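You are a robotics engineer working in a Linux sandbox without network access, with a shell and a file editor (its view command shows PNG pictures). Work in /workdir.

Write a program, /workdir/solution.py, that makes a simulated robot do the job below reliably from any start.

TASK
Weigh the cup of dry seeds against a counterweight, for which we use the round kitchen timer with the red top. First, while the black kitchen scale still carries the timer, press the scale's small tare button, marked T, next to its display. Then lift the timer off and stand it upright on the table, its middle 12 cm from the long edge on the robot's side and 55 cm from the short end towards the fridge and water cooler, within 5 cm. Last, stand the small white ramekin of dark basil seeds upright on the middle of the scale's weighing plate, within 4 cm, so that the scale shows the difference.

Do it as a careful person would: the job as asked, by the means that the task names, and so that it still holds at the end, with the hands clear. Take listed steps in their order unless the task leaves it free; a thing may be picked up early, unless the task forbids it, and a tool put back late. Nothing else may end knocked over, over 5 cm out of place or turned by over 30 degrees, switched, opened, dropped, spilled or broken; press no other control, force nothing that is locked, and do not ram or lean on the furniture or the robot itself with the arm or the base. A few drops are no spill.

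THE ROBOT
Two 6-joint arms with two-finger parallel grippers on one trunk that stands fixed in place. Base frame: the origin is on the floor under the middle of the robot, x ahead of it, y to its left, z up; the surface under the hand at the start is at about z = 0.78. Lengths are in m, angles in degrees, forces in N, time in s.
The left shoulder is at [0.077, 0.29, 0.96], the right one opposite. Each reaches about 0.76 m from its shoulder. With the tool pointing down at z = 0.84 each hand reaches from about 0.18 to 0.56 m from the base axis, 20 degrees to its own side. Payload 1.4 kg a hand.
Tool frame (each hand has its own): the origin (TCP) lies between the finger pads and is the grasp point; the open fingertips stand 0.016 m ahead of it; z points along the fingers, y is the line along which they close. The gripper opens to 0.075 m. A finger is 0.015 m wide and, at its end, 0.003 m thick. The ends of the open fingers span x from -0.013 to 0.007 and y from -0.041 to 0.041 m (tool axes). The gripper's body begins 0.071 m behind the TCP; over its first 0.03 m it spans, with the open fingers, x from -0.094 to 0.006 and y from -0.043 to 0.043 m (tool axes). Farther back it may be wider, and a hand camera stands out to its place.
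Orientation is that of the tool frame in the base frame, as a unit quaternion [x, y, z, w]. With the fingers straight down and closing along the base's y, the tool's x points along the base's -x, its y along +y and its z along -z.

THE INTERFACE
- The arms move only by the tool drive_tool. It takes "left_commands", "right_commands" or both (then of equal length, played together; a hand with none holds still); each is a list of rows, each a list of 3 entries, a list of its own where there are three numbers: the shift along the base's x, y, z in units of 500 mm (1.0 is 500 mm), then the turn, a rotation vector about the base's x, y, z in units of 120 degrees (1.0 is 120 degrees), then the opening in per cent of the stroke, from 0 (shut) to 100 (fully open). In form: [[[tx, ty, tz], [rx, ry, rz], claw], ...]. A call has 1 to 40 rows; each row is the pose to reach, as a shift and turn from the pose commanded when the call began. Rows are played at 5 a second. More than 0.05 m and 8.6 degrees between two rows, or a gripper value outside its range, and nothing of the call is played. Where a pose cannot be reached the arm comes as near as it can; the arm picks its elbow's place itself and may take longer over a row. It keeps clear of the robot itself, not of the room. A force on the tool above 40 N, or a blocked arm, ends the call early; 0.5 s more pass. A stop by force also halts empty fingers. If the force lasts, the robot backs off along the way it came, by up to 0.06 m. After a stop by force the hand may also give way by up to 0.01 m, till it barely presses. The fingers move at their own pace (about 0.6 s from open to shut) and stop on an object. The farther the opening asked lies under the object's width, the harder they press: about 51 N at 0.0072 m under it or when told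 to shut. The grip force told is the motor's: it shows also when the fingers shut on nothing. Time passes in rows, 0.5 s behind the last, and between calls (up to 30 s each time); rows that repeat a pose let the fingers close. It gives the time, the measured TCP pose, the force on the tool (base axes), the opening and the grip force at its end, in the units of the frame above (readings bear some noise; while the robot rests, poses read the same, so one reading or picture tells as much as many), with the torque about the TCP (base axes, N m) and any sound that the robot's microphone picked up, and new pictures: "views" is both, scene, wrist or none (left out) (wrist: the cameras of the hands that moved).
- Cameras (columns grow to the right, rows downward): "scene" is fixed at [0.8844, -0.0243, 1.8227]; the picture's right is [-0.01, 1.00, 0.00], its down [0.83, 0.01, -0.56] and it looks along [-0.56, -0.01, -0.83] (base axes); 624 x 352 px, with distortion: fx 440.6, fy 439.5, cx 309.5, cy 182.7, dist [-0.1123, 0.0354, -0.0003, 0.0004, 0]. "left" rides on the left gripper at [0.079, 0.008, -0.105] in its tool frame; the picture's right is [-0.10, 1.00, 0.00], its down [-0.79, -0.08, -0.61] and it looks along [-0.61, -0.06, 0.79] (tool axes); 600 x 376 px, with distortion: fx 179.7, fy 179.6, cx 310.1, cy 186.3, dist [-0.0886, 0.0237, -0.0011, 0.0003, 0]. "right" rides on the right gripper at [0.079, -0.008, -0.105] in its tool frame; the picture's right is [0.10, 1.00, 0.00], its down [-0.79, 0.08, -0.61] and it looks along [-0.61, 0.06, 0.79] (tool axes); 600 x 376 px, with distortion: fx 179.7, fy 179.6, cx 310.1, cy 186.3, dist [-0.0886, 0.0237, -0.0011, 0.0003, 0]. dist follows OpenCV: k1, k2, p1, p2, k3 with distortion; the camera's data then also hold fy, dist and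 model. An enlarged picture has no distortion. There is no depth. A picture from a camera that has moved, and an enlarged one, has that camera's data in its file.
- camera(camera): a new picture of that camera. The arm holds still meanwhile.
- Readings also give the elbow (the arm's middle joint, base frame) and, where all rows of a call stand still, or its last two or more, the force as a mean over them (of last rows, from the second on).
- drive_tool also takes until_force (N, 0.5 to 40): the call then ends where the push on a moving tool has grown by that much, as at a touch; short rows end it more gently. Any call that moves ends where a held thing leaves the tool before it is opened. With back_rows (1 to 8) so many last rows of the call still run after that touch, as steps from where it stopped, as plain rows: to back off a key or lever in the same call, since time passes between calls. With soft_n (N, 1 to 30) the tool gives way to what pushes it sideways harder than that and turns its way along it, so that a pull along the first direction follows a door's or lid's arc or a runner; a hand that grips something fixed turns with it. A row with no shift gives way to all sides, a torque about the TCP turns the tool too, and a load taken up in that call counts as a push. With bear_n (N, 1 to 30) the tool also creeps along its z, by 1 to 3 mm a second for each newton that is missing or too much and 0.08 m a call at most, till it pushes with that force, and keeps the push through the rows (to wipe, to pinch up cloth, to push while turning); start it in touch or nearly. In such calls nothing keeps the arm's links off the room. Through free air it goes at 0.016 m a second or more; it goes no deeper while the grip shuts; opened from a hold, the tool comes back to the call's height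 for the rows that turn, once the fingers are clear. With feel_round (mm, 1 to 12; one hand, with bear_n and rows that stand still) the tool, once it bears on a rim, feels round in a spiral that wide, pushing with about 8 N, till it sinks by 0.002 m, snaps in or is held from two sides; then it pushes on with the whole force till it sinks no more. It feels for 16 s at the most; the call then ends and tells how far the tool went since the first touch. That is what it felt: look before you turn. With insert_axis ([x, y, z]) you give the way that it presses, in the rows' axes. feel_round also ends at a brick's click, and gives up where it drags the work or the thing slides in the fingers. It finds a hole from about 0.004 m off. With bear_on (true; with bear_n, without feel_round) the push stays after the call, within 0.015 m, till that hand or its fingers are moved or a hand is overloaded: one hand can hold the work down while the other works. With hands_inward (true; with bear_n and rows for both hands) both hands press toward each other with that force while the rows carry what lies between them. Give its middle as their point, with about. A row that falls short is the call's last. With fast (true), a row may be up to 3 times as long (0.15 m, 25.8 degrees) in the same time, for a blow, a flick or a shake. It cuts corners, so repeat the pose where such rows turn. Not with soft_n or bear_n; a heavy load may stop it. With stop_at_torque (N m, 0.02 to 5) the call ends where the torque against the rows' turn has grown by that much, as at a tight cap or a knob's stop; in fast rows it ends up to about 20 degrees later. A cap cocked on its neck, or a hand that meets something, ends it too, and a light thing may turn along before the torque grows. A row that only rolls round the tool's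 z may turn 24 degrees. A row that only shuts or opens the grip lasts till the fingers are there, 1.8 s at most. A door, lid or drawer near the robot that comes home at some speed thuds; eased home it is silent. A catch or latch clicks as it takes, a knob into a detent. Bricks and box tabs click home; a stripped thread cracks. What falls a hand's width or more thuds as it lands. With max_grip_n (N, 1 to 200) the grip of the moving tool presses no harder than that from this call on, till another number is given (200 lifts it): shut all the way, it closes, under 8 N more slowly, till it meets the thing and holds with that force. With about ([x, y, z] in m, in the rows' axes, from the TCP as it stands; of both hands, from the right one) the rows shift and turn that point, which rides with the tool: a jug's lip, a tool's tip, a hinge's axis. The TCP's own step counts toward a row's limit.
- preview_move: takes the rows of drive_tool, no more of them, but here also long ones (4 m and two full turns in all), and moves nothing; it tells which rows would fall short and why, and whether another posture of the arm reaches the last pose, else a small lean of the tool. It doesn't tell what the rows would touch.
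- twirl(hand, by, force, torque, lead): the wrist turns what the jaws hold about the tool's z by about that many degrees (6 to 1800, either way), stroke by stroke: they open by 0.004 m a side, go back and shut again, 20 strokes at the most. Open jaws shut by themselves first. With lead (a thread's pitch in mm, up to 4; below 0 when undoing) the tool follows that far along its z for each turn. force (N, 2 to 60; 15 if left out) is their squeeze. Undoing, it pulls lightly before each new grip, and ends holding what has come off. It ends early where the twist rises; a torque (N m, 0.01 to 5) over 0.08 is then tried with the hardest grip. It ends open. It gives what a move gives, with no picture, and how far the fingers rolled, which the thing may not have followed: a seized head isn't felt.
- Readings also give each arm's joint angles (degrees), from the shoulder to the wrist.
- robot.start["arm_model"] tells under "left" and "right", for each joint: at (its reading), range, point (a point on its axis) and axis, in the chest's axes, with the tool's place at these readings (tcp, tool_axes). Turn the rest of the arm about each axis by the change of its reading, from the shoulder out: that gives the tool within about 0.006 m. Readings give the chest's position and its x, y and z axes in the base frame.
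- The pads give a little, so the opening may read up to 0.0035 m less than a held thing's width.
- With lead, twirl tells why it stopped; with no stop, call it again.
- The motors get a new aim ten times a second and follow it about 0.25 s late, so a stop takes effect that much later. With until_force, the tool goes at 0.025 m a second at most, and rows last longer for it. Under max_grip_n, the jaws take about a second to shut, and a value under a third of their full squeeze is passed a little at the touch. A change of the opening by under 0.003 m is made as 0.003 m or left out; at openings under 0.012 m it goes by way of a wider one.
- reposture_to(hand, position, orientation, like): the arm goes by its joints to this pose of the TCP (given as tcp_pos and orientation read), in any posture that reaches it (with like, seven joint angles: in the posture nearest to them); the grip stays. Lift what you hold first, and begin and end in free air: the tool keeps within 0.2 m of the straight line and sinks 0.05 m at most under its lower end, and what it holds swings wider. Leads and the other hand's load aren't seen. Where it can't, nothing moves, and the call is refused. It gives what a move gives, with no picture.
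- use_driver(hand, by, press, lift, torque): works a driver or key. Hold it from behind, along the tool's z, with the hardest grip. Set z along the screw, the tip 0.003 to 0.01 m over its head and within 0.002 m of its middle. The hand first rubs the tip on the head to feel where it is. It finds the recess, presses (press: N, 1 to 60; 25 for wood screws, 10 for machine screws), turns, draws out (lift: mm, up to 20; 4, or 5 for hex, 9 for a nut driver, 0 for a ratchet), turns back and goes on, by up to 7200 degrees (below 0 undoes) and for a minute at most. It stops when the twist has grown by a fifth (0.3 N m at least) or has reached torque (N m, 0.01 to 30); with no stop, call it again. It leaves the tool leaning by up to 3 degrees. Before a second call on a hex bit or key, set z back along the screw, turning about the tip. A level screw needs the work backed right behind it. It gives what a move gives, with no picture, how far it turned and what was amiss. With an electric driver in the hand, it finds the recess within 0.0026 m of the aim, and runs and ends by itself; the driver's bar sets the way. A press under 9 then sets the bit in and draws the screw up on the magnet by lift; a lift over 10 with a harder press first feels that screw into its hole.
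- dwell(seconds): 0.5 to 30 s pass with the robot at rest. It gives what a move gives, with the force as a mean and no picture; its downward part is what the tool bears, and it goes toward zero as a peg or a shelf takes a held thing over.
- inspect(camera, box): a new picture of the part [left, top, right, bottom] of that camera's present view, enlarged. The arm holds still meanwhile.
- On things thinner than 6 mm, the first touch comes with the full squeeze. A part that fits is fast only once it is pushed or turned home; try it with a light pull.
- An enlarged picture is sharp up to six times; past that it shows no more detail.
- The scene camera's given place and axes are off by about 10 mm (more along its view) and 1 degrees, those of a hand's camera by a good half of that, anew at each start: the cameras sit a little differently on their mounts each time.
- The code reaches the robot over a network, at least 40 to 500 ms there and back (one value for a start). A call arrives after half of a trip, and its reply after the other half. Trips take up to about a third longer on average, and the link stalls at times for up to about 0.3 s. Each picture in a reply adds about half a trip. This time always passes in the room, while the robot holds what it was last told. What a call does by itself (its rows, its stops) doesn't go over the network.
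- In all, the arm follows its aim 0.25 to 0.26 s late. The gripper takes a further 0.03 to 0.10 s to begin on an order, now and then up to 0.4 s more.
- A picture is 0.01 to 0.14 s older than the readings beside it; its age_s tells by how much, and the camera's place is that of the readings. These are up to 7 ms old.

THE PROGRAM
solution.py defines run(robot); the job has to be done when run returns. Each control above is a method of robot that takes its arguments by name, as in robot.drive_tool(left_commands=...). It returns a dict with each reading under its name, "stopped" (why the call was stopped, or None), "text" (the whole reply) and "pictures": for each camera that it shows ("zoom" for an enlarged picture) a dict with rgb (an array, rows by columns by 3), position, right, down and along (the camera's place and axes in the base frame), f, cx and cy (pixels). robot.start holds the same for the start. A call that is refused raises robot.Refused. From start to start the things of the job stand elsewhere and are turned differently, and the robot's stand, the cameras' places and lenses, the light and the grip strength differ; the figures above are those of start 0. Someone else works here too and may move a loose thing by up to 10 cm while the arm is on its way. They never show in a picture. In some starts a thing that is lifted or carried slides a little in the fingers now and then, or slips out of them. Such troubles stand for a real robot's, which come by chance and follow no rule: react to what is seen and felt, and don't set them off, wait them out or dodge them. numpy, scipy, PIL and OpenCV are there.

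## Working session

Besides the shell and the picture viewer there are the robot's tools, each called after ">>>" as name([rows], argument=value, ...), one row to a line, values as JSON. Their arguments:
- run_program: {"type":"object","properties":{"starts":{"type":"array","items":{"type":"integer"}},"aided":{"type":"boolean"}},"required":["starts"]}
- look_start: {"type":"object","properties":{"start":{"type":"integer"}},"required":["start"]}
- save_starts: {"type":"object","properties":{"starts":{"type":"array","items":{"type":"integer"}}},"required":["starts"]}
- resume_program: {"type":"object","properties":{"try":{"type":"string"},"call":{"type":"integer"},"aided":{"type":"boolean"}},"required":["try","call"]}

Start 0 reads:
time: 0.0
left_tcp_pos: [0.31, 0.1263, 0.9902]
left_orientation: [0.002, 1.0, 0.001, 0.005]
left_wrist_force: [-0.5, 0.1, 0.3]
left_wrist_torque: [0.0, -0.03, 0.01]
left_width: 0.0751
left_grasp_force: 0.1
left_joint angles: [30.8, 15.0, 0.0, 85.2, 79.5, 90.4, 30.6]
left_elbow: [0.136, 0.2549, 1.2149]
right_tcp_pos: [0.3005, -0.1441, 0.9897]
right_orientation: [-0.003, 1.0, 0.0, 0.0]
right_wrist_force: [0.1, 0.1, -1.0]
right_wrist_torque: [-0.01, -0.03, -0.03]
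right_width: 0.0751
right_grasp_force: 0.0
right_joint angles: [28.8, 11.5, 0.0, 89.7, 78.8, 90.0, 28.5]
right_elbow: [0.124, -0.265, 1.219]
chest position: [-0.0, 0.0, 0.96]
chest axes: [[1.0, -0.0002, 0.0], [0.0002, 1.0, 0.0], [0.0, 0.0, 1.0]]
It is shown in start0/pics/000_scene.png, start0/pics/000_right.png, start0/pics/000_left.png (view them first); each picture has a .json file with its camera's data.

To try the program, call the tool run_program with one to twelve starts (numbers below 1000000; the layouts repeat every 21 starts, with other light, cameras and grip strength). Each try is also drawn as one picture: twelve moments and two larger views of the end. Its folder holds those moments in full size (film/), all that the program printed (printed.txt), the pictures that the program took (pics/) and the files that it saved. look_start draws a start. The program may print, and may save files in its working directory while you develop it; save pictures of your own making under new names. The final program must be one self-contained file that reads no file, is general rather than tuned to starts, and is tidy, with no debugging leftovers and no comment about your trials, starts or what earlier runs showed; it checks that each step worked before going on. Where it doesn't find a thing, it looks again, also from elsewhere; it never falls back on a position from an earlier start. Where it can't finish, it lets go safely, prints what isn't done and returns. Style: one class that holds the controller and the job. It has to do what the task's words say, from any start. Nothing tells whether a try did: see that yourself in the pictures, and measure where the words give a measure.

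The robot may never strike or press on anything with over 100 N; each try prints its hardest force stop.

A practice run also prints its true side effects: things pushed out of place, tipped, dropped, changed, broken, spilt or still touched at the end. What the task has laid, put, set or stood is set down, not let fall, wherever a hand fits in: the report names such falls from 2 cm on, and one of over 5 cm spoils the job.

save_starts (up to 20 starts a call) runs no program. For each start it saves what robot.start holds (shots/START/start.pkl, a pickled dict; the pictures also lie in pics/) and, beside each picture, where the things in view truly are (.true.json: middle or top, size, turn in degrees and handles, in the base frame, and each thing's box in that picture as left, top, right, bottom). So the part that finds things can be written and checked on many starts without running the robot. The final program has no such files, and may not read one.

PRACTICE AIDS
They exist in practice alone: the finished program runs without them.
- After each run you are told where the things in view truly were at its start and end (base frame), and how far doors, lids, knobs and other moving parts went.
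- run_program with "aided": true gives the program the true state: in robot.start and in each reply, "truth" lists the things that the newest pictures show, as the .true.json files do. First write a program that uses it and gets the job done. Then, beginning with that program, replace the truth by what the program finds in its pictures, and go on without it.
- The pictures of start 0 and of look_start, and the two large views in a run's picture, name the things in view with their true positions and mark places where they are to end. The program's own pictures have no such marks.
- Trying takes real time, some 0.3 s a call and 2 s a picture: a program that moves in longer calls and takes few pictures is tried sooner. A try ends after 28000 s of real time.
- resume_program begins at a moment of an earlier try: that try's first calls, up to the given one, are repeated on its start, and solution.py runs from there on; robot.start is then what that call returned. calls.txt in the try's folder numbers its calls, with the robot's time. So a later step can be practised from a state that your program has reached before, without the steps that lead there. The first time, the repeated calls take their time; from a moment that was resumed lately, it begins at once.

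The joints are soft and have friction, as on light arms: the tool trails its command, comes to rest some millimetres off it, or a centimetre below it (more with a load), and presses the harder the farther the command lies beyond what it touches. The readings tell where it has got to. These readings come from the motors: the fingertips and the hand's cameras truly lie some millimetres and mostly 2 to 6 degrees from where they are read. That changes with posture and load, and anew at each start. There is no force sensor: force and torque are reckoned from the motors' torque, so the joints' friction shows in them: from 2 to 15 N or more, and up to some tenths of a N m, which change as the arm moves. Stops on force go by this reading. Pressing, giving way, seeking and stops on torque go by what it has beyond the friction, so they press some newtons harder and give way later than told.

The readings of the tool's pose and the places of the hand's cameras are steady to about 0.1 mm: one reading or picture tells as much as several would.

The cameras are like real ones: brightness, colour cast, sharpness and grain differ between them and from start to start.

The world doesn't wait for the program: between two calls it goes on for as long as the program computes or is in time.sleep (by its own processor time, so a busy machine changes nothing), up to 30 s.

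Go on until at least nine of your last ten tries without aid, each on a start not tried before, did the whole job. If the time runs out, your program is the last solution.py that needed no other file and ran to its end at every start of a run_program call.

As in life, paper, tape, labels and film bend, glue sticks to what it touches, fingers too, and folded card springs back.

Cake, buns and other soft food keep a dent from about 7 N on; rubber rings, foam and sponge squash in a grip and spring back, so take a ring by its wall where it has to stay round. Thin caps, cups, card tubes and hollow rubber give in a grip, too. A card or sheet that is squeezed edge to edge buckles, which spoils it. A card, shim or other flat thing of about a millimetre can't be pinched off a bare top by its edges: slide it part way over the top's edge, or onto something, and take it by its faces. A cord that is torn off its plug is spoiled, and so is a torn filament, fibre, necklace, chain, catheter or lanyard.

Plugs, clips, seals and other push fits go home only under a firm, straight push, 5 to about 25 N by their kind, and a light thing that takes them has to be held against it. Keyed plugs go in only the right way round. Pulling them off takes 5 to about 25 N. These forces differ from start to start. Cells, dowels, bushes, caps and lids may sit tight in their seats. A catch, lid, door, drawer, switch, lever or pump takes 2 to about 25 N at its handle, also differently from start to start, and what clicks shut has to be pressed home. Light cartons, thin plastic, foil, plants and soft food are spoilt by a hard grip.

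```bash
cd /workdir; ls -laR . | head -50; cat start0/pics/*.json; python3 -c "import cv2, scipy, numpy; print(cv2.__version__, scipy.__version__, numpy.__version__)"; nproc; free -g
```

```text
.:
total 16
drwxr-xr-x  4 agent agent 4096 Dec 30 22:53 .
drwxr-xr-x 22 root  root  4096 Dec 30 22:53 ..
drwxr-xr-x  2 agent agent 4096 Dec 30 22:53 pics
drwxr-xr-x  3 agent agent 4096 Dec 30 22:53 start0

./pics:
total 8
drwxr-xr-x 2 agent agent 4096 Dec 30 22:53 .
drwxr-xr-x 4 agent agent 4096 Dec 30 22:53 ..

./start0:
total 12
drwxr-xr-x 3 agent agent 4096 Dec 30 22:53 .
drwxr-xr-x 4 agent agent 4096 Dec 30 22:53 ..
drwxr-xr-x 2 agent agent 4096 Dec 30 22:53 pics

./start0/pics:
total 936
drwxr-xr-x 2 agent agent   4096 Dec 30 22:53 .
drwxr-xr-x 3 agent agent   4096 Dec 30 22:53 ..
-rw-r--r-- 1 agent agent    275 Jan  1  1970 000_left.json
-rw-r--r-- 1 agent agent 294251 Jan  1  1970 000_left.png
-rw-r--r-- 1 agent agent    277 Jan  1  1970 000_right.json
-rw-r--r-- 1 agent agent 295492 Jan  1  1970 000_right.png
-rw-r--r-- 1 agent agent    277 Jan  1  1970 000_scene.json
-rw-r--r-- 1 agent agent 343993 Jan  1  1970 000_scene.png
{"position": [0.2303, 0.1344, 1.094], "right": [0.1001, 0.995, 0.0019], "down": [0.7824, -0.0799, 0.6176], "along": [0.6147, -0.0603, -0.7864], "f": 179.7, "cx": 310.1, "cy": 186.3, "fy": 179.6, "dist": [-0.0886, 0.0237, -0.0011, 0.0003, 0], "model": "radial", "age_s": 0.02}{"position": [0.2215, -0.152, 1.0947], "right": [-0.1025, 0.9948, -0.0008], "down": [0.7872, 0.0816, 0.6112], "along": [0.6081, 0.062, -0.7914], "f": 179.7, "cx": 310.1, "cy": 186.3, "fy": 179.6, "dist": [-0.0886, 0.0237, -0.0011, 0.0003, 0], "model": "radial", "age_s": 0.046}{"position": [0.8844, -0.0243, 1.8227], "right": [-0.0125, 0.9999, 0.0], "down": [0.8287, 0.0104, -0.5596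], "along": [-0.5596, -0.007, -0.8287], "f": 440.6, "cx": 309.5, "cy": 182.7, "fy": 439.5, "dist": [-0.1123, 0.0354, -0.0003, 0.0004, 0], "model": "radial", "age_s": 0.061}4.12.0 1.16.1 2.3.5
2
               total        used        free      shared  buff/cache   available
Mem:               3           0           3           0           0           3
Swap:              0           0           0
```

View /workdir/start0/pics/000_scene.png

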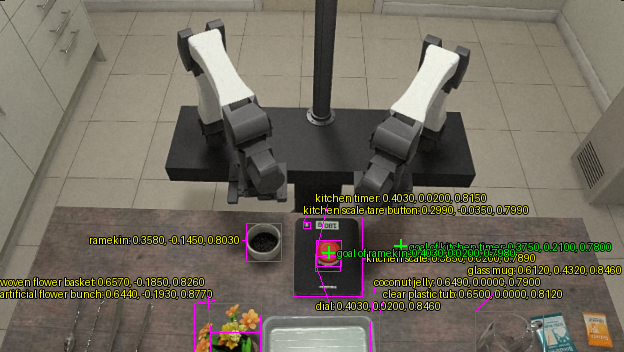

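View /workdir/start0/pics/000_right.png

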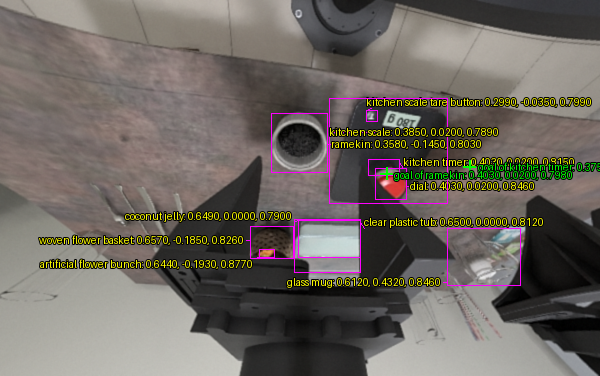

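View /workdir/start0/pics/000_left.png

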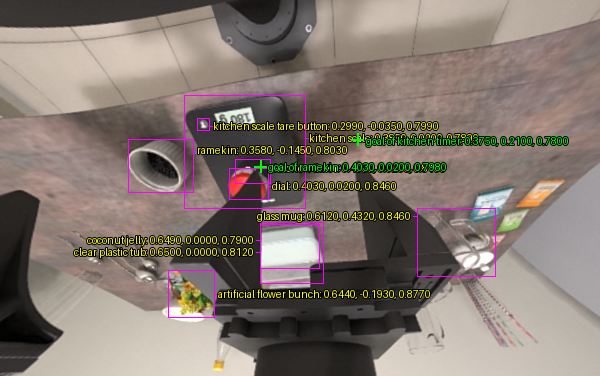

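>>> save_starts(starts=[0,1,2,3,4,5,6,7,8,9,10,11,12,13,14,15,16,17,18,19])

```text
shots/0: start.pkl, pics/000_scene.true.json, pics/000_right.true.json, pics/000_left.true.json
shots/1: start.pkl, pics/000_scene.true.json, pics/000_right.true.json, pics/000_left.true.json
shots/2: start.pkl, pics/000_scene.true.json, pics/000_right.true.json, pics/000_left.true.json
shots/3: start.pkl, pics/000_scene.true.json, pics/000_right.true.json, pics/000_left.true.json
shots/4: start.pkl, pics/000_scene.true.json, pics/000_right.true.json, pics/000_left.true.json
shots/5: start.pkl, pics/000_scene.true.json, pics/000_right.true.json, pics/000_left.true.json
shots/6: start.pkl, pics/000_scene.true.json, pics/000_right.true.json, pics/000_left.true.json
shots/7: start.pkl, pics/000_scene.true.json, pics/000_right.true.json, pics/000_left.true.json
shots/8: start.pkl, pics/000_scene.true.json, pics/000_right.true.json, pics/000_left.true.json
shots/9: start.pkl, pics/000_scene.true.json, pics/000_right.true.json, pics/000_left.true.json
shots/10: start.pkl, pics/000_scene.true.json, pics/000_right.true.json, pics/000_left.true.json
shots/11: start.pkl, pics/000_scene.true.json, pics/000_right.true.json, pics/000_left.true.json
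shots/12: start.pkl, pics/000_scene.true.json, pics/000_right.true.json, pics/000_left.true.json
shots/13: start.pkl, pics/000_scene.true.json, pics/000_right.true.json, pics/000_left.true.json
shots/14: start.pkl, pics/000_scene.true.json, pics/000_right.true.json, pics/000_left.true.json
shots/15: start.pkl, pics/000_scene.true.json, pics/000_right.true.json, pics/000_left.true.json
shots/16: start.pkl, pics/000_scene.true.json, pics/000_right.true.json, pics/000_left.true.json
shots/17: start.pkl, pics/000_scene.true.json, pics/000_right.true.json, pics/000_left.true.json
shots/18: start.pkl, pics/000_scene.true.json, pics/000_right.true.json, pics/000_left.true.json
shots/19: start.pkl, pics/000_scene.true.json, pics/000_right.true.json, pics/000_left.true.json
```

```bash
cd /workdir; ls -R shots/0 pics; cat shots/0/pics/000_scene.true.json; echo; python3 -c "
import pickle
s=pickle.load(open('shots/0/start.pkl','rb'))
for k,v in s.items():
    if k=='pictures':
        for c,p in v.items():
            print(c,{a:(b if a!='rgb' else b.shape) for a,b in p.items()})
    else: print(k,':',v)
"
```

```text
pics:

shots/0:
pics
start.pkl

shots/0/pics:
000_left.json
000_left.png
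000_left.true.json
000_right.json
000_right.png
000_right.true.json
000_scene.json
000_scene.png
000_scene.true.json
{"time_s": 0.0, "things": [{"name": "kitchen scale tare button", "centre": [0.299, -0.035, 0.799], "handles": [[0.299, -0.035, 0.801]], "moves": "slides", "axis": [0.0, 0.0, -1.0], "now": -0.0, "shut_open": [0.0, 0.002], "box": [303, 222, 310, 228]}, {"name": "kitchen timer", "centre": [0.403, 0.02, 0.815], "size": [0.062, 0.062, 0.034], "yaw": -90.0, "tilt": 0, "foot_top_z": [0.798, 0.832], "box": [315, 256, 340, 271]}, {"name": "table front strip", "top": [0.375, 0.0, 0.78], "size": [1.12, 0.24], "yaw": -90.0}, {"name": "ramekin", "centre": [0.358, -0.145, 0.803], "size": [0.09, 0.088, 0.046], "yaw": 94.0, "tilt": 0, "foot_top_z": [0.78, 0.826], "box": [246, 223, 281, 261]}, {"name": "kitchen scale pan", "top": [0.403, 0.02, 0.798], "size": [0.146, 0.14], "yaw": -90.0}, {"name": "dial", "centre": [0.403, 0.02, 0.846], "moves": "turns", "axis": [0.0, 0.0, -1.0], "pivot": [0.403, 0.02, 0.837], "now": 0.0, "shut_open": [0.0, 355.0], "box": [316, 240, 341, 266]}, {"name": "kitchen scale", "centre": [0.385, 0.02, 0.789], "size": [0.17, 0.22, 0.018], "yaw": -90.0, "tilt": 0, "foot_top_z": [0.78, 0.798], "box": [293, 217, 362, 296]}, {"name": "artificial flower bunch", "centre": [0.644, -0.193, 0.877], "size": [0.133, 0.173, 0.15], "yaw": -90.0, "tilt": 0, "foot_top_z": [0.802, 0.952], "box": [194, 303, 261, 373]}, {"name": "woven flower basket", "centre": [0.657, -0.185, 0.826], "size": [0.111, 0.111, 0.093], "yaw": -90.0, "tilt": 0, "foot_top_z": [0.78, 0.873], "box": [210, 332, 261, 373]}, {"name": "clear plastic tub", "centre": [0.65, 0.0, 0.812], "size": [0.251, 0.178, 0.064], "yaw": -88.0, "tilt": 0, "foot_top_z": [0.78, 0.844], "box": [260, 315, 379, 373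]}, {"name": "coconut jelly", "centre": [0.649, 0.0, 0.79], "corners": [[0.724, -0.103, 0.797], [0.715, 0.109, 0.797], [0.576, 0.103, 0.797], [0.585, -0.109, 0.797]], "top_z": 0.797, "box": [267, 325, 370, 374]}, {"name": "glass mug", "centre": [0.612, 0.432, 0.846], "size": [0.137, 0.088, 0.132], "yaw": 110.0, "tilt": 0, "foot_top_z": [0.78, 0.912], "box": [475, 311, 543, 367]}]}
stopped : None
text : time: 0.0
left_tcp_pos: [0.31, 0.1263, 0.9902]
left_orientation: [0.002, 1.0, 0.001, 0.005]
left_wrist_force: [-0.5, 0.1, 0.3]
left_wrist_torque: [0.0, -0.03, 0.01]
left_width: 0.0751
left_grasp_force: 0.1
left_joint angles: [30.8, 15.0, 0.0, 85.2, 79.5, 90.4, 30.6]
left_elbow: [0.136, 0.2549, 1.2149]
right_tcp_pos: [0.3005, -0.1441, 0.9897]
right_orientation: [-0.003, 1.0, 0.0, 0.0]
right_wrist_force: [0.1, 0.1, -1.0]
right_wrist_torque: [-0.01, -0.03, -0.03]
right_width: 0.0751
right_grasp_force: 0.0
right_joint angles: [28.8, 11.5, 0.0, 89.7, 78.8, 90.0, 28.5]
right_elbow: [0.124, -0.265, 1.219]
chest position: [-0.0, 0.0, 0.96]
chest axes: [[1.0, -0.0002, 0.0], [0.0002, 1.0, 0.0], [0.0, 0.0, 1.0]]
time : 0.0
left_tcp_pos : [0.31, 0.1263, 0.9902]
left_orientation : [0.002, 1.0, 0.001, 0.005]
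left_wrist_force : [-0.5, 0.1, 0.3]
left_wrist_torque : [0.0, -0.03, 0.01]
left_width : 0.0751
left_grasp_force : 0.1
left_joint angles : [30.8, 15.0, 0.0, 85.2, 79.5, 90.4, 30.6]
left_elbow : [0.136, 0.2549, 1.2149]
right_tcp_pos : [0.3005, -0.1441, 0.9897]
right_orientation : [-0.003, 1.0, 0.0, 0.0]
right_wrist_force : [0.1, 0.1, -1.0]
right_wrist_torque : [-0.01, -0.03, -0.03]
right_width : 0.0751
right_grasp_force : 0.0
right_joint angles : [28.8, 11.5, 0.0, 89.7, 78.8, 90.0, 28.5]
right_elbow : [0.124, -0.265, 1.219]
chest position : [-0.0, 0.0, 0.96]
chest axes : [[1.0, -0.0002, 0.0], [0.0002, 1.0, 0.0], [0.0, 0.0, 1.0]]
scene {'position': array([ 0.8844, -0.0243,  1.8227]), 'right': array([-0.0125,  0.9999,  0.    ]), 'down': array([ 0.8287,  0.0104, -0.5596]), 'along': array([-0.5596, -0.007 , -0.8287]), 'f': 440.6, 'cx': 309.5, 'cy': 182.7, 'fy': 439.5, 'dist': array([-0.1123,  0.0354, -0.0003,  0.0004,  0.    ]), 'model': 'radial', 'age_s': 0.061, 'rgb': (352, 624, 3)}
right {'position': array([ 0.2215, -0.152 ,  1.0947]), 'right': array([-1.025e-01,  9.948e-01, -8.000e-04]), 'down': array([0.7872, 0.0816, 0.6112]), 'along': array([ 0.6081,  0.062 , -0.7914]), 'f': 179.7, 'cx': 310.1, 'cy': 186.3, 'fy': 179.6, 'dist': array([-0.0886,  0.0237, -0.0011,  0.0003,  0.    ]), 'model': 'radial', 'age_s': 0.046, 'rgb': (376, 600, 3)}
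left {'position': array([0.2303, 0.1344, 1.094 ]), 'right': array([0.1001, 0.995 , 0.0019]), 'down': array([ 0.7824, -0.0799,  0.6176]), 'along': array([ 0.6147, -0.0603, -0.7864]), 'f': 179.7, 'cx': 310.1, 'cy': 186.3, 'fy': 179.6, 'dist': array([-0.0886,  0.0237, -0.0011,  0.0003,  0.    ]), 'model': 'radial', 'age_s': 0.02, 'rgb': (376, 600, 3)}
arm_model : {'left': {'at': [30.77, 14.97, 0.0, 85.18, 79.5, 90.35, 30.62], 'range': [[-148.0, 173.0], [-88.0, 118.0], [0.0, 0.0], [2.0, 175.0], [-88.0, 88.0], [2.0, 178.0], [-118.0, 118.0]], 'point': [[0.06, 0.3, -0.0409], [0.0772, 0.2897, 0.0], [0.0772, 0.2897, 0.0], [0.1358, 0.2549, 0.255], [0.3521, 0.1261, 0.2709], [0.3864, 0.1057, 0.1972], [0.3528, 0.1259, 0.1616]], 'axis': [[0.0, 0.0, -1.0], [0.5116, 0.8593, 0.0], [0.0, 0.0, 0.0], [0.5116, 0.8593, 0.0], [0.5116, 0.8593, 0.0], [0.8592, -0.5115, 0.0062], [-0.0084, -0.0021, 1.0]], 'slides': [False, False, False, False, False, False, False], 'tcp': [0.3099, 0.1263, 0.0303], 'tool_axes': [[-1.0, 0.0026, -0.0084], [0.0025, 1.0, 0.0021], [0.0084, 0.0021, -1.0]]}, 'right': {'at': [28.77, 11.48, 0.0, 89.71, 78.79, 90.01, 28.5], 'range': [[-148.0, 173.0], [-88.0, 118.0], [0.0, 0.0], [2.0, 175.0], [-88.0, 88.0], [2.0, 178.0], [-118.0, 118.0]], 'point': [[0.06, -0.3, -0.0409], [0.0775, -0.2904, 0.0], [0.0775, -0.2904, 0.0], [0.1236, -0.2651, 0.2587], [0.3444, -0.1438, 0.27], [0.3791, -0.1248, 0.196], [0.3445, -0.1438, 0.1607]], 'axis': [[0.0, 0.0, 1.0], [-0.4814, 0.8765, 0.0], [0.0, 0.0, 0.0], [-0.4814, 0.8765, 0.0], [-0.4814, 0.8765, 0.0], [-0.8765, -0.4814, -0.0003], [0.0004, 0.0, -1.0]], 'slides': [False, False, False, False, False, False, False], 'tcp': [0.3005, -0.144, 0.0297], 'tool_axes': [[-1.0, -0.0048, -0.0004], [-0.0048, 1.0, -0.0001], [0.0004, 0.0, -1.0]]}}
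```

```bash
cd /workdir; cat > view_all.py <<'E'
import pickle, json, numpy as np, cv2
ims=[]
for s in range(20):
    st=pickle.load(open(f'shots/{s}/start.pkl','rb'))
    im=st['pictures']['scene']['rgb'][:,:,::-1].copy()
    cv2.putText(im,str(s),(5,20),0,0.7,(0,0,255),2)
    ims.append(im)
    T={t['name']:t for t in json.load(open(f'shots/{s}/pics/000_scene.true.json'))['things']}
    print(s, 'cam',st['pictures']['scene']['position'],st['pictures']['scene']['f'], 'L',st['left_tcp_pos'],'R',st['right_tcp_pos'])
    for n in ['kitchen scale tare button','kitchen timer','ramekin','kitchen scale','kitchen scale pan','table front strip','dial']:
        if n in T:
            t=T[n]; print('    ',n,t.get('centre',t.get('top')),t.get('size'),t.get('yaw'))
    print('    others',[(n,t.get('centre')) for n,t in T.items() if n not in ['kitchen scale tare button','kitchen timer','ramekin','kitchen scale','kitchen scale pan','table front strip','dial']])
import os
os.makedirs('dev',exist_ok=True)
for k in range(0,20,6):
    sub=ims[k:k+6]
    while len(sub)<6: sub.append(np.zeros_like(ims[0]))
    cv2.imwrite(f'dev/all{k}.png',np.vstack([np.hstack(sub[i:i+2]) for i in (0,2,4)]))
E
python3 view_all.py
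```

```text
0 cam [ 0.8844 -0.0243  1.8227] 440.6 L [0.31, 0.1263, 0.9902] R [0.3005, -0.1441, 0.9897]
     kitchen scale tare button [0.299, -0.035, 0.799] None None
     kitchen timer [0.403, 0.02, 0.815] [0.062, 0.062, 0.034] -90.0
     ramekin [0.358, -0.145, 0.803] [0.09, 0.088, 0.046] 94.0
     kitchen scale [0.385, 0.02, 0.789] [0.17, 0.22, 0.018] -90.0
     kitchen scale pan [0.403, 0.02, 0.798] [0.146, 0.14] -90.0
     table front strip [0.375, 0.0, 0.78] [1.12, 0.24] -90.0
     dial [0.403, 0.02, 0.846] None None
    others [('artificial flower bunch', [0.644, -0.193, 0.877]), ('woven flower basket', [0.657, -0.185, 0.826]), ('clear plastic tub', [0.65, 0.0, 0.812]), ('coconut jelly', [0.649, 0.0, 0.79]), ('glass mug', [0.612, 0.432, 0.846])]
1 cam [ 0.881  -0.3061  1.8051] 388.2 L [0.3153, 0.107, 0.9907] R [0.3073, -0.1286, 0.9902]
     kitchen scale tare button [0.349, -0.035, 0.799] None None
     kitchen timer [0.453, 0.02, 0.815] [0.062, 0.062, 0.034] -90.0
     ramekin [0.448, -0.242, 0.803] [0.09, 0.088, 0.046] 60.0
     kitchen scale [0.435, 0.02, 0.789] [0.17, 0.22, 0.018] -90.0
     kitchen scale pan [0.453, 0.02, 0.798] [0.146, 0.14] -90.0
     table front strip [0.425, 0.0, 0.78] [1.12, 0.24] -90.0
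     dial [0.453, 0.02, 0.846] None None
    others [('artificial flower bunch', [0.694, -0.193, 0.877]), ('woven flower basket', [0.707, -0.185, 0.826]), ('clear plastic tub', [0.7, 0.0, 0.812]), ('coconut jelly', [0.699, 0.0, 0.79])]
2 cam [ 0.9458 -0.1139  1.7784] 440.6 L [0.2717, 0.0151, 0.9916] R [0.3019, -0.2535, 0.9898]
     kitchen scale tare button [0.299, -0.135, 0.799] None None
     kitchen timer [0.403, -0.08, 0.815] [0.062, 0.062, 0.034] -90.0
     ramekin [0.435, -0.321, 0.803] [0.09, 0.088, 0.046] -87.0
     kitchen scale [0.385, -0.08, 0.789] [0.17, 0.22, 0.018] -90.0
     kitchen scale pan [0.403, -0.08, 0.798] [0.146, 0.14] -90.0
     table front strip [0.375, -0.1, 0.78] [1.12, 0.24] -90.0
     dial [0.403, -0.08, 0.846] None None
    others [('artificial flower bunch', [0.644, -0.293, 0.877]), ('woven flower basket', [0.657, -0.285, 0.826]), ('clear plastic tub', [0.65, -0.1, 0.812]), ('coconut jelly', [0.649, -0.1, 0.79])]
3 cam [ 0.9368 -0.3938  1.7121] 398.5 L [0.261, 0.0824, 0.9899] R [0.3251, -0.2227, 1.0109]
     kitchen scale tare button [0.299, -0.085, 0.799] None None
     kitchen timer [0.403, -0.03, 0.815] [0.062, 0.062, 0.034] -90.0
     ramekin [0.447, -0.234, 0.803] [0.09, 0.088, 0.046] -24.0
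     kitchen scale [0.385, -0.03, 0.789] [0.17, 0.22, 0.018] -90.0
     kitchen scale pan [0.403, -0.03, 0.798] [0.146, 0.14] -90.0
     table front strip [0.375, -0.05, 0.78] [1.12, 0.24] -90.0
     dial [0.403, -0.03, 0.846] None None
    others [('artificial flower bunch', [0.644, -0.243, 0.877]), ('woven flower basket', [0.657, -0.235, 0.826]), ('clear plastic tub', [0.65, -0.05, 0.812]), ('coconut jelly', [0.649, -0.05, 0.79])]
4 cam [ 1.0206 -0.0596  1.7942] 440.6 L [0.2995, 0.1486, 0.9904] R [0.2502, -0.1061, 1.0251]
     kitchen scale tare button [0.399, -0.035, 0.799] None None
     kitchen timer [0.503, 0.02, 0.815] [0.062, 0.062, 0.034] -90.0
     ramekin [0.41, -0.161, 0.803] [0.09, 0.088, 0.046] -121.0
     kitchen scale [0.485, 0.02, 0.789] [0.17, 0.22, 0.018] -90.0
     kitchen scale pan [0.503, 0.02, 0.798] [0.146, 0.14] -90.0
     table front strip [0.475, 0.0, 0.78] [1.12, 0.24] -90.0
     dial [0.503, 0.02, 0.846] None None
    others []
5 cam [ 0.3063 -0.9829  1.4582] 358.0 L [0.2626, 0.0769, 0.9898] R [0.2979, -0.1476, 0.9893]
     kitchen scale tare button [0.399, -0.085, 0.799] None None
     kitchen timer [0.503, -0.03, 0.815] [0.062, 0.062, 0.034] -90.0
     ramekin [0.448, -0.268, 0.803] [0.09, 0.088, 0.046] -14.0
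     kitchen scale [0.485, -0.03, 0.789] [0.17, 0.22, 0.018] -90.0
     kitchen scale pan [0.503, -0.03, 0.798] [0.146, 0.14] -90.0
     table front strip [0.475, -0.05, 0.78] [1.12, 0.24] -90.0
     dial [0.503, -0.03, 0.846] None None
    others []
6 cam [0.9574 0.4775 1.5757] 440.6 L [0.2586, 0.0849, 0.9901] R [0.2935, -0.159, 0.9897]
     kitchen scale tare button [0.299, -0.085, 0.799] None None
     kitchen timer [0.403, -0.03, 0.815] [0.062, 0.062, 0.034] -90.0
     ramekin [0.452, -0.285, 0.803] [0.09, 0.088, 0.046] -77.0
     kitchen scale [0.385, -0.03, 0.789] [0.17, 0.22, 0.018] -90.0
     kitchen scale pan [0.403, -0.03, 0.798] [0.146, 0.14] -90.0
     table front strip [0.375, -0.05, 0.78] [1.12, 0.24] -90.0
     dial [0.403, -0.03, 0.846] None None
    others [('artificial flower bunch', [0.644, -0.243, 0.877]), ('woven flower basket', [0.657, -0.235, 0.826]), ('clear plastic tub', [0.65, -0.05, 0.812]), ('coconut jelly', [0.649, -0.05, 0.79])]
7 cam [0.8325 0.7145 1.4944] 411.4 L [0.315, 0.1075, 0.9906] R [0.2863, -0.1722, 0.9898]
     kitchen scale tare button [0.349, -0.085, 0.799] None None
     kitchen timer [0.453, -0.03, 0.815] [0.062, 0.062, 0.034] -90.0
     ramekin [0.544, -0.268, 0.803] [0.09, 0.088, 0.046] 5.0
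     kitchen scale [0.435, -0.03, 0.789] [0.17, 0.22, 0.018] -90.0
     kitchen scale pan [0.453, -0.03, 0.798] [0.146, 0.14] -90.0
     table front strip [0.425, -0.05, 0.78] [1.12, 0.24] -90.0
     dial [0.453, -0.03, 0.846] None None
    others [('artificial flower bunch', [0.694, -0.243, 0.877])]
8 cam [0.9292 0.1966 1.7915] 440.6 L [0.2535, 0.0988, 1.0207] R [0.2986, -0.1472, 0.9898]
     kitchen scale tare button [0.349, -0.085, 0.799] None None
     kitchen timer [0.453, -0.03, 0.815] [0.062, 0.062, 0.034] -90.0
     ramekin [0.489, -0.253, 0.803] [0.09, 0.088, 0.046] 75.0
     kitchen scale [0.435, -0.03, 0.789] [0.17, 0.22, 0.018] -90.0
     kitchen scale pan [0.453, -0.03, 0.798] [0.146, 0.14] -90.0
     table front strip [0.425, -0.05, 0.78] [1.12, 0.24] -90.0
     dial [0.453, -0.03, 0.846] None None
    others [('artificial flower bunch', [0.694, -0.243, 0.877])]
9 cam [ 0.8095 -0.5815  1.7022] 326.2 L [0.3121, 0.1143, 0.9906] R [0.2969, -0.1491, 0.9898]
     kitchen scale tare button [0.299, -0.085, 0.799] None None
     kitchen timer [0.403, -0.03, 0.815] [0.062, 0.062, 0.034] -90.0
     ramekin [0.372, -0.2, 0.803] [0.09, 0.088, 0.046] -148.0
     kitchen scale [0.385, -0.03, 0.789] [0.17, 0.22, 0.018] -90.0
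     kitchen scale pan [0.403, -0.03, 0.798] [0.146, 0.14] -90.0
     table front strip [0.375, -0.05, 0.78] [1.12, 0.24] -90.0
     dial [0.403, -0.03, 0.846] None None
    others [('artificial flower bunch', [0.644, -0.243, 0.877]), ('woven flower basket', [0.657, -0.235, 0.826]), ('clear plastic tub', [0.65, -0.05, 0.812]), ('coconut jelly', [0.649, -0.05, 0.79]), ('glass mug', [0.612, 0.382, 0.846])]
10 cam [0.8149 0.4847 1.7328] 437.6 L [0.2638, 0.0649, 0.9905] R [0.3053, -0.1326, 0.9897]
     kitchen scale tare button [0.349, -0.085, 0.799] None None
     kitchen timer [0.453, -0.03, 0.815] [0.062, 0.062, 0.034] -90.0
     ramekin [0.522, -0.201, 0.803] [0.09, 0.088, 0.046] 127.0
     kitchen scale [0.435, -0.03, 0.789] [0.17, 0.22, 0.018] -90.0
     table front strip [0.425, -0.05, 0.78] [1.12, 0.24] -90.0
     dial [0.453, -0.03, 0.846] None None
    others [('artificial flower bunch', [0.694, -0.243, 0.877]), ('clear plastic tub', [0.7, -0.05, 0.812]), ('woven flower basket', [0.707, -0.235, 0.826]), ('coconut jelly', [0.699, -0.05, 0.79])]
11 cam [ 0.971  -0.6318  1.6126] 350.8 L [0.2608, 0.0781, 0.9902] R [0.334, -0.208, 0.9897]
     kitchen scale tare button [0.399, -0.085, 0.799] None None
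     kitchen timer [0.503, -0.03, 0.815] [0.062, 0.062, 0.034] -90.0
     ramekin [0.501, -0.204, 0.803] [0.09, 0.088, 0.046] 164.0
     kitchen scale [0.485, -0.03, 0.789] [0.17, 0.22, 0.018] -90.0
     kitchen scale pan [0.503, -0.03, 0.798] [0.146, 0.14] -90.0
     table front strip [0.475, -0.05, 0.78] [1.12, 0.24] -90.0
     dial [0.503, -0.03, 0.846] None None
    others [('artificial flower bunch', [0.744, -0.243, 0.877])]
12 cam [0.8849 0.693  1.4657] 415.0 L [0.2617, 0.0748, 0.9904] R [0.334, -0.209, 0.9896]
     kitchen scale tare button [0.349, -0.085, 0.799] None None
     kitchen timer [0.453, -0.03, 0.815] [0.062, 0.062, 0.034] -90.0
     ramekin [0.472, -0.316, 0.803] [0.09, 0.088, 0.046] 17.0
     kitchen scale [0.435, -0.03, 0.789] [0.17, 0.22, 0.018] -90.0
     kitchen scale pan [0.453, -0.03, 0.798] [0.146, 0.14] -90.0
     table front strip [0.425, -0.05, 0.78] [1.12, 0.24] -90.0
     dial [0.453, -0.03, 0.846] None None
    others [('artificial flower bunch', [0.694, -0.243, 0.877]), ('woven flower basket', [0.707, -0.235, 0.826]), ('clear plastic tub', [0.7, -0.05, 0.812]), ('coconut jelly', [0.699, -0.05, 0.79])]
13 cam [0.671  0.5898 1.7438] 369.7 L [0.2593, 0.0864, 0.99] R [0.3001, -0.1438, 0.9903]
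     kitchen scale tare button [0.299, -0.035, 0.799] None None
     kitchen timer [0.403, 0.02, 0.815] [0.062, 0.062, 0.034] -90.0
     ramekin [0.468, -0.248, 0.803] [0.09, 0.088, 0.046] 7.0
     kitchen scale [0.385, 0.02, 0.789] [0.17, 0.22, 0.018] -90.0
     kitchen scale pan [0.403, 0.02, 0.798] [0.146, 0.14] -90.0
     table front strip [0.375, 0.0, 0.78] [1.12, 0.24] -90.0
     dial [0.403, 0.02, 0.846] None None
    others [('artificial flower bunch', [0.644, -0.193, 0.877]), ('woven flower basket', [0.657, -0.185, 0.826]), ('clear plastic tub', [0.65, 0.0, 0.812]), ('coconut jelly', [0.649, 0.0, 0.79])]
14 cam [ 0.9684 -0.5786  1.6112] 362.1 L [0.2597, 0.0873, 0.9899] R [0.3291, -0.2182, 0.99]
     kitchen scale tare button [0.349, -0.085, 0.799] None None
     kitchen timer [0.453, -0.03, 0.815] [0.062, 0.062, 0.034] -90.0
     ramekin [0.461, -0.264, 0.803] [0.09, 0.088, 0.046] -132.0
     kitchen scale [0.435, -0.03, 0.789] [0.17, 0.22, 0.018] -90.0
     kitchen scale pan [0.453, -0.03, 0.798] [0.146, 0.14] -90.0
     table front strip [0.425, -0.05, 0.78] [1.12, 0.24] -90.0
     dial [0.453, -0.03, 0.846] None None
    others [('artificial flower bunch', [0.694, -0.243, 0.877]), ('woven flower basket', [0.707, -0.235, 0.826]), ('clear plastic tub', [0.7, -0.05, 0.812])]
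15 cam [ 0.7648 -0.6035  1.7469] 335.3 L [0.2616, 0.0826, 0.9899] R [0.3184, -0.2323, 0.9896]
     kitchen scale tare button [0.349, -0.085, 0.799] None None
     kitchen timer [0.453, -0.03, 0.815] [0.062, 0.062, 0.034] -90.0
     ramekin [0.41, -0.287, 0.803] [0.09, 0.088, 0.046] -60.0
     kitchen scale [0.435, -0.03, 0.789] [0.17, 0.22, 0.018] -90.0
     kitchen scale pan [0.453, -0.03, 0.798] [0.146, 0.14] -90.0
     table front strip [0.425, -0.05, 0.78] [1.12, 0.24] -90.0
     dial [0.453, -0.03, 0.846] None None
    others [('artificial flower bunch', [0.694, -0.243, 0.877]), ('woven flower basket', [0.707, -0.235, 0.826])]
16 cam [0.5743 0.8627 2.0021] 437.0 L [0.2614, 0.0816, 0.9898] R [0.3323, -0.2127, 0.9902]
     kitchen scale tare button [0.349, -0.085, 0.799] None None
     kitchen timer [0.453, -0.03, 0.815] [0.062, 0.062, 0.034] -90.0
     ramekin [0.493, -0.259, 0.803] [0.09, 0.088, 0.046] 72.0
     kitchen scale [0.435, -0.03, 0.789] [0.17, 0.22, 0.018] -90.0
     kitchen scale pan [0.453, -0.03, 0.798] [0.146, 0.14] -90.0
     table front strip [0.425, -0.05, 0.78] [1.12, 0.24] -90.0
     dial [0.453, -0.03, 0.846] None None
    others [('artificial flower bunch', [0.694, -0.243, 0.877]), ('woven flower basket', [0.707, -0.235, 0.826]), ('clear plastic tub', [0.7, -0.05, 0.812])]
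17 cam [0.7609 0.4509 1.7544] 427.4 L [0.267, 0.0559, 0.9924] R [0.2976, -0.1482, 0.9897]
     kitchen scale tare button [0.299, -0.085, 0.799] None None
     kitchen timer [0.403, -0.03, 0.815] [0.062, 0.062, 0.034] -90.0
     ramekin [0.381, -0.187, 0.803] [0.09, 0.088, 0.046] 9.0
     kitchen scale [0.385, -0.03, 0.789] [0.17, 0.22, 0.018] -90.0
     kitchen scale pan [0.403, -0.03, 0.798] [0.146, 0.14] -90.0
     table front strip [0.375, -0.05, 0.78] [1.12, 0.24] -90.0
     dial [0.403, -0.03, 0.846] None None
    others [('artificial flower bunch', [0.644, -0.243, 0.877]), ('woven flower basket', [0.657, -0.235, 0.826]), ('clear plastic tub', [0.65, -0.05, 0.812]), ('coconut jelly', [0.649, -0.05, 0.79])]
18 cam [0.6481 0.749  1.4981] 359.2 L [0.2719, 0.0338, 0.9907] R [0.3375, -0.2536, 0.9902]
     kitchen scale tare button [0.349, -0.135, 0.799] None None
     kitchen timer [0.453, -0.08, 0.815] [0.062, 0.062, 0.034] -90.0
     ramekin [0.493, -0.266, 0.803] [0.09, 0.088, 0.046] -22.0
     kitchen scale [0.435, -0.08, 0.789] [0.17, 0.22, 0.018] -90.0
     kitchen scale pan [0.453, -0.08, 0.798] [0.146, 0.14] -90.0
     table front strip [0.425, -0.1, 0.78] [1.12, 0.24] -90.0
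     dial [0.453, -0.08, 0.846] None None
    others [('artificial flower bunch', [0.694, -0.293, 0.877]), ('woven flower basket', [0.707, -0.285, 0.826]), ('clear plastic tub', [0.7, -0.1, 0.812]), ('coconut jelly', [0.699, -0.1, 0.79])]
19 cam [ 0.9108 -0.2999  1.8052] 408.5 L [0.2614, 0.0845, 0.9897] R [0.3153, -0.2362, 0.9899]
     kitchen scale tare button [0.349, -0.085, 0.799] None None
     kitchen timer [0.453, -0.03, 0.815] [0.062, 0.062, 0.034] -90.0
     ramekin [0.504, -0.294, 0.803] [0.09, 0.088, 0.046] -80.0
     kitchen scale [0.435, -0.03, 0.789] [0.17, 0.22, 0.018] -90.0
     kitchen scale pan [0.453, -0.03, 0.798] [0.146, 0.14] -90.0
     table front strip [0.425, -0.05, 0.78] [1.12, 0.24] -90.0
     dial [0.453, -0.03, 0.846] None None
    others [('artificial flower bunch', [0.694, -0.243, 0.877]), ('woven flower basket', [0.707, -0.235, 0.826])]
```

View /workdir/dev/all0.png

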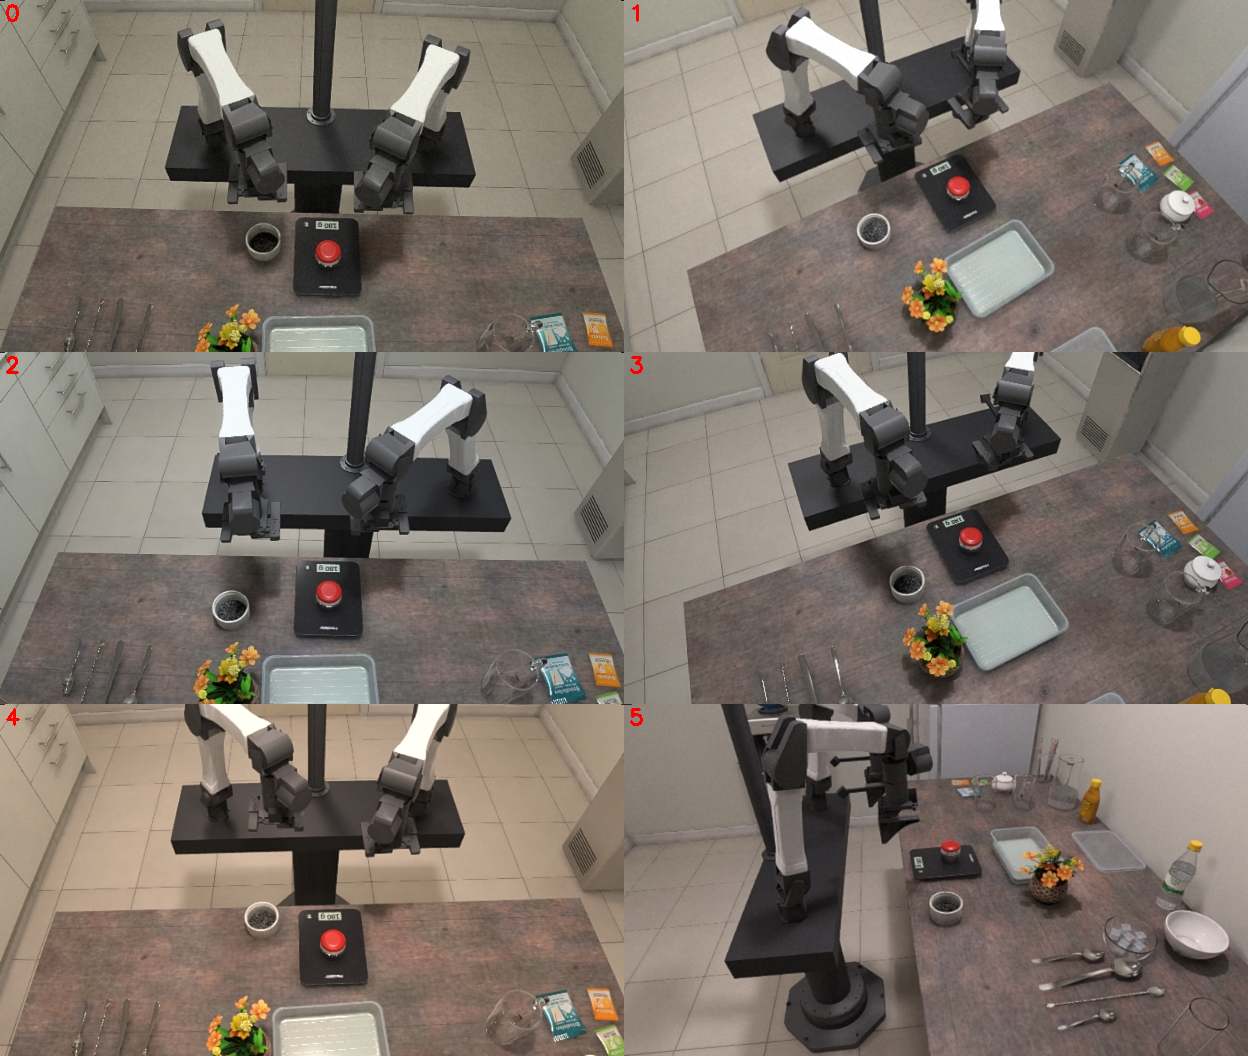

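View /workdir/dev/all6.png

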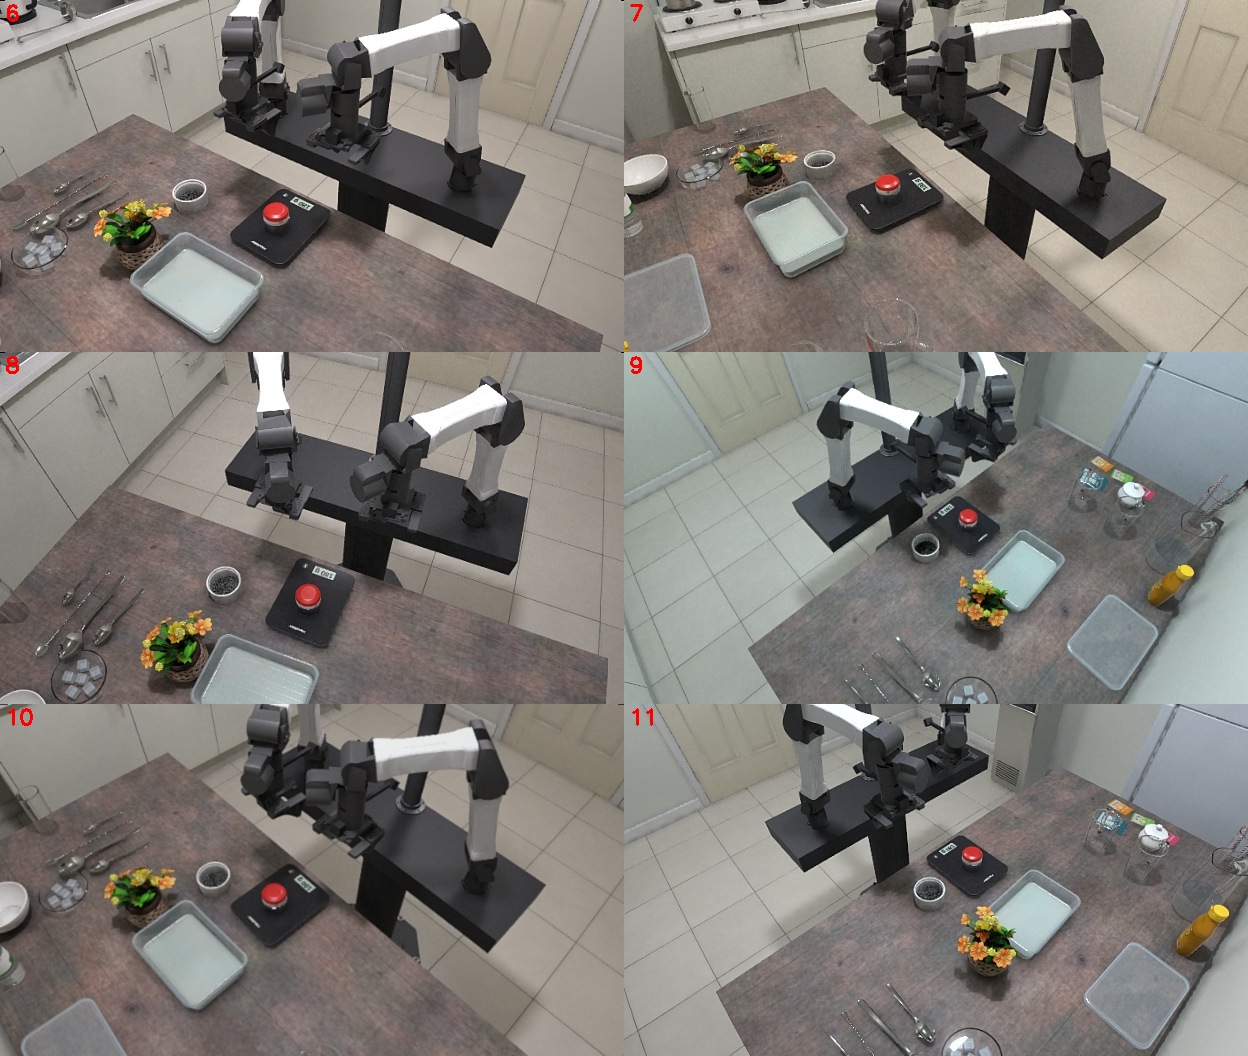

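View /workdir/dev/all12.png

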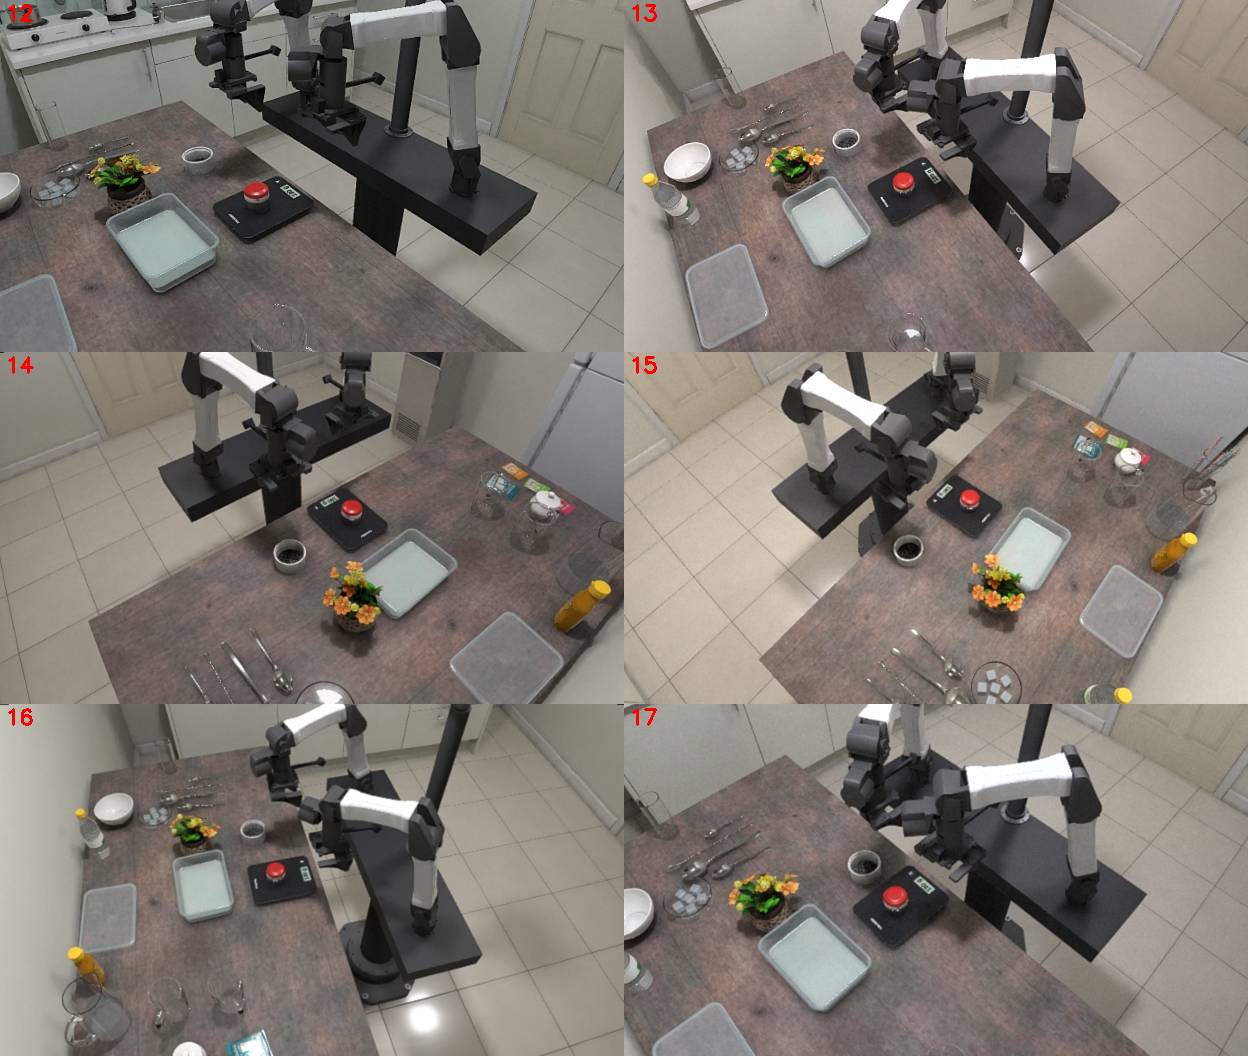

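```bash
cd /workdir; cat > dev/v2.py <<'E'
import pickle, json, numpy as np, cv2
ims=[]
for s in [1,4,9,18]:
    st=pickle.load(open(f'shots/{s}/start.pkl','rb'))
    ims.append(np.hstack([st['pictures'][c]['rgb'][:,:,::-1] for c in ('right','left')]))
    print({k:v for k,v in st['pictures']['left'].items() if k!='rgb'})
cv2.imwrite('dev/w.png',np.vstack(ims))
E
python3 dev/v2.py
```

```text
{'position': array([0.2357, 0.1171, 1.0945]), 'right': array([ 0.1016,  0.9947, -0.012 ]), 'down': array([ 0.7848, -0.0727,  0.6155]), 'along': array([ 0.6113, -0.072 , -0.788 ]), 'f': 179.7, 'cx': 310.1, 'cy': 186.3, 'fy': 179.6, 'dist': array([-0.0886,  0.0237, -0.0011,  0.0003,  0.    ]), 'model': 'radial', 'age_s': 0.031}
{'position': array([0.2198, 0.1563, 1.094 ]), 'right': array([0.1018, 0.9948, 0.0011]), 'down': array([ 0.7817, -0.0808,  0.6184]), 'along': array([ 0.6153, -0.0621, -0.7859]), 'f': 179.7, 'cx': 310.1, 'cy': 186.3, 'fy': 179.6, 'dist': array([-0.0886,  0.0237, -0.0011,  0.0003,  0.    ]), 'model': 'radial', 'age_s': 0.126}
{'position': array([0.2328, 0.1236, 1.0952]), 'right': array([ 0.1028,  0.9947, -0.0086]), 'down': array([ 0.7871, -0.0761,  0.6122]), 'along': array([ 0.6083, -0.0697, -0.7906]), 'f': 179.7, 'cx': 310.1, 'cy': 186.3, 'fy': 179.6, 'dist': array([-0.0886,  0.0237, -0.0011,  0.0003,  0.    ]), 'model': 'radial', 'age_s': 0.026}
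{'position': array([0.1957, 0.0422, 1.0889]), 'right': array([1.008e-01, 9.949e-01, 5.000e-04]), 'down': array([ 0.7811, -0.0795,  0.6193]), 'along': array([ 0.6162, -0.062 , -0.7851]), 'f': 179.7, 'cx': 310.1, 'cy': 186.3, 'fy': 179.6, 'dist': array([-0.0886,  0.0237, -0.0011,  0.0003,  0.    ]), 'model': 'radial', 'age_s': 0.074}
```

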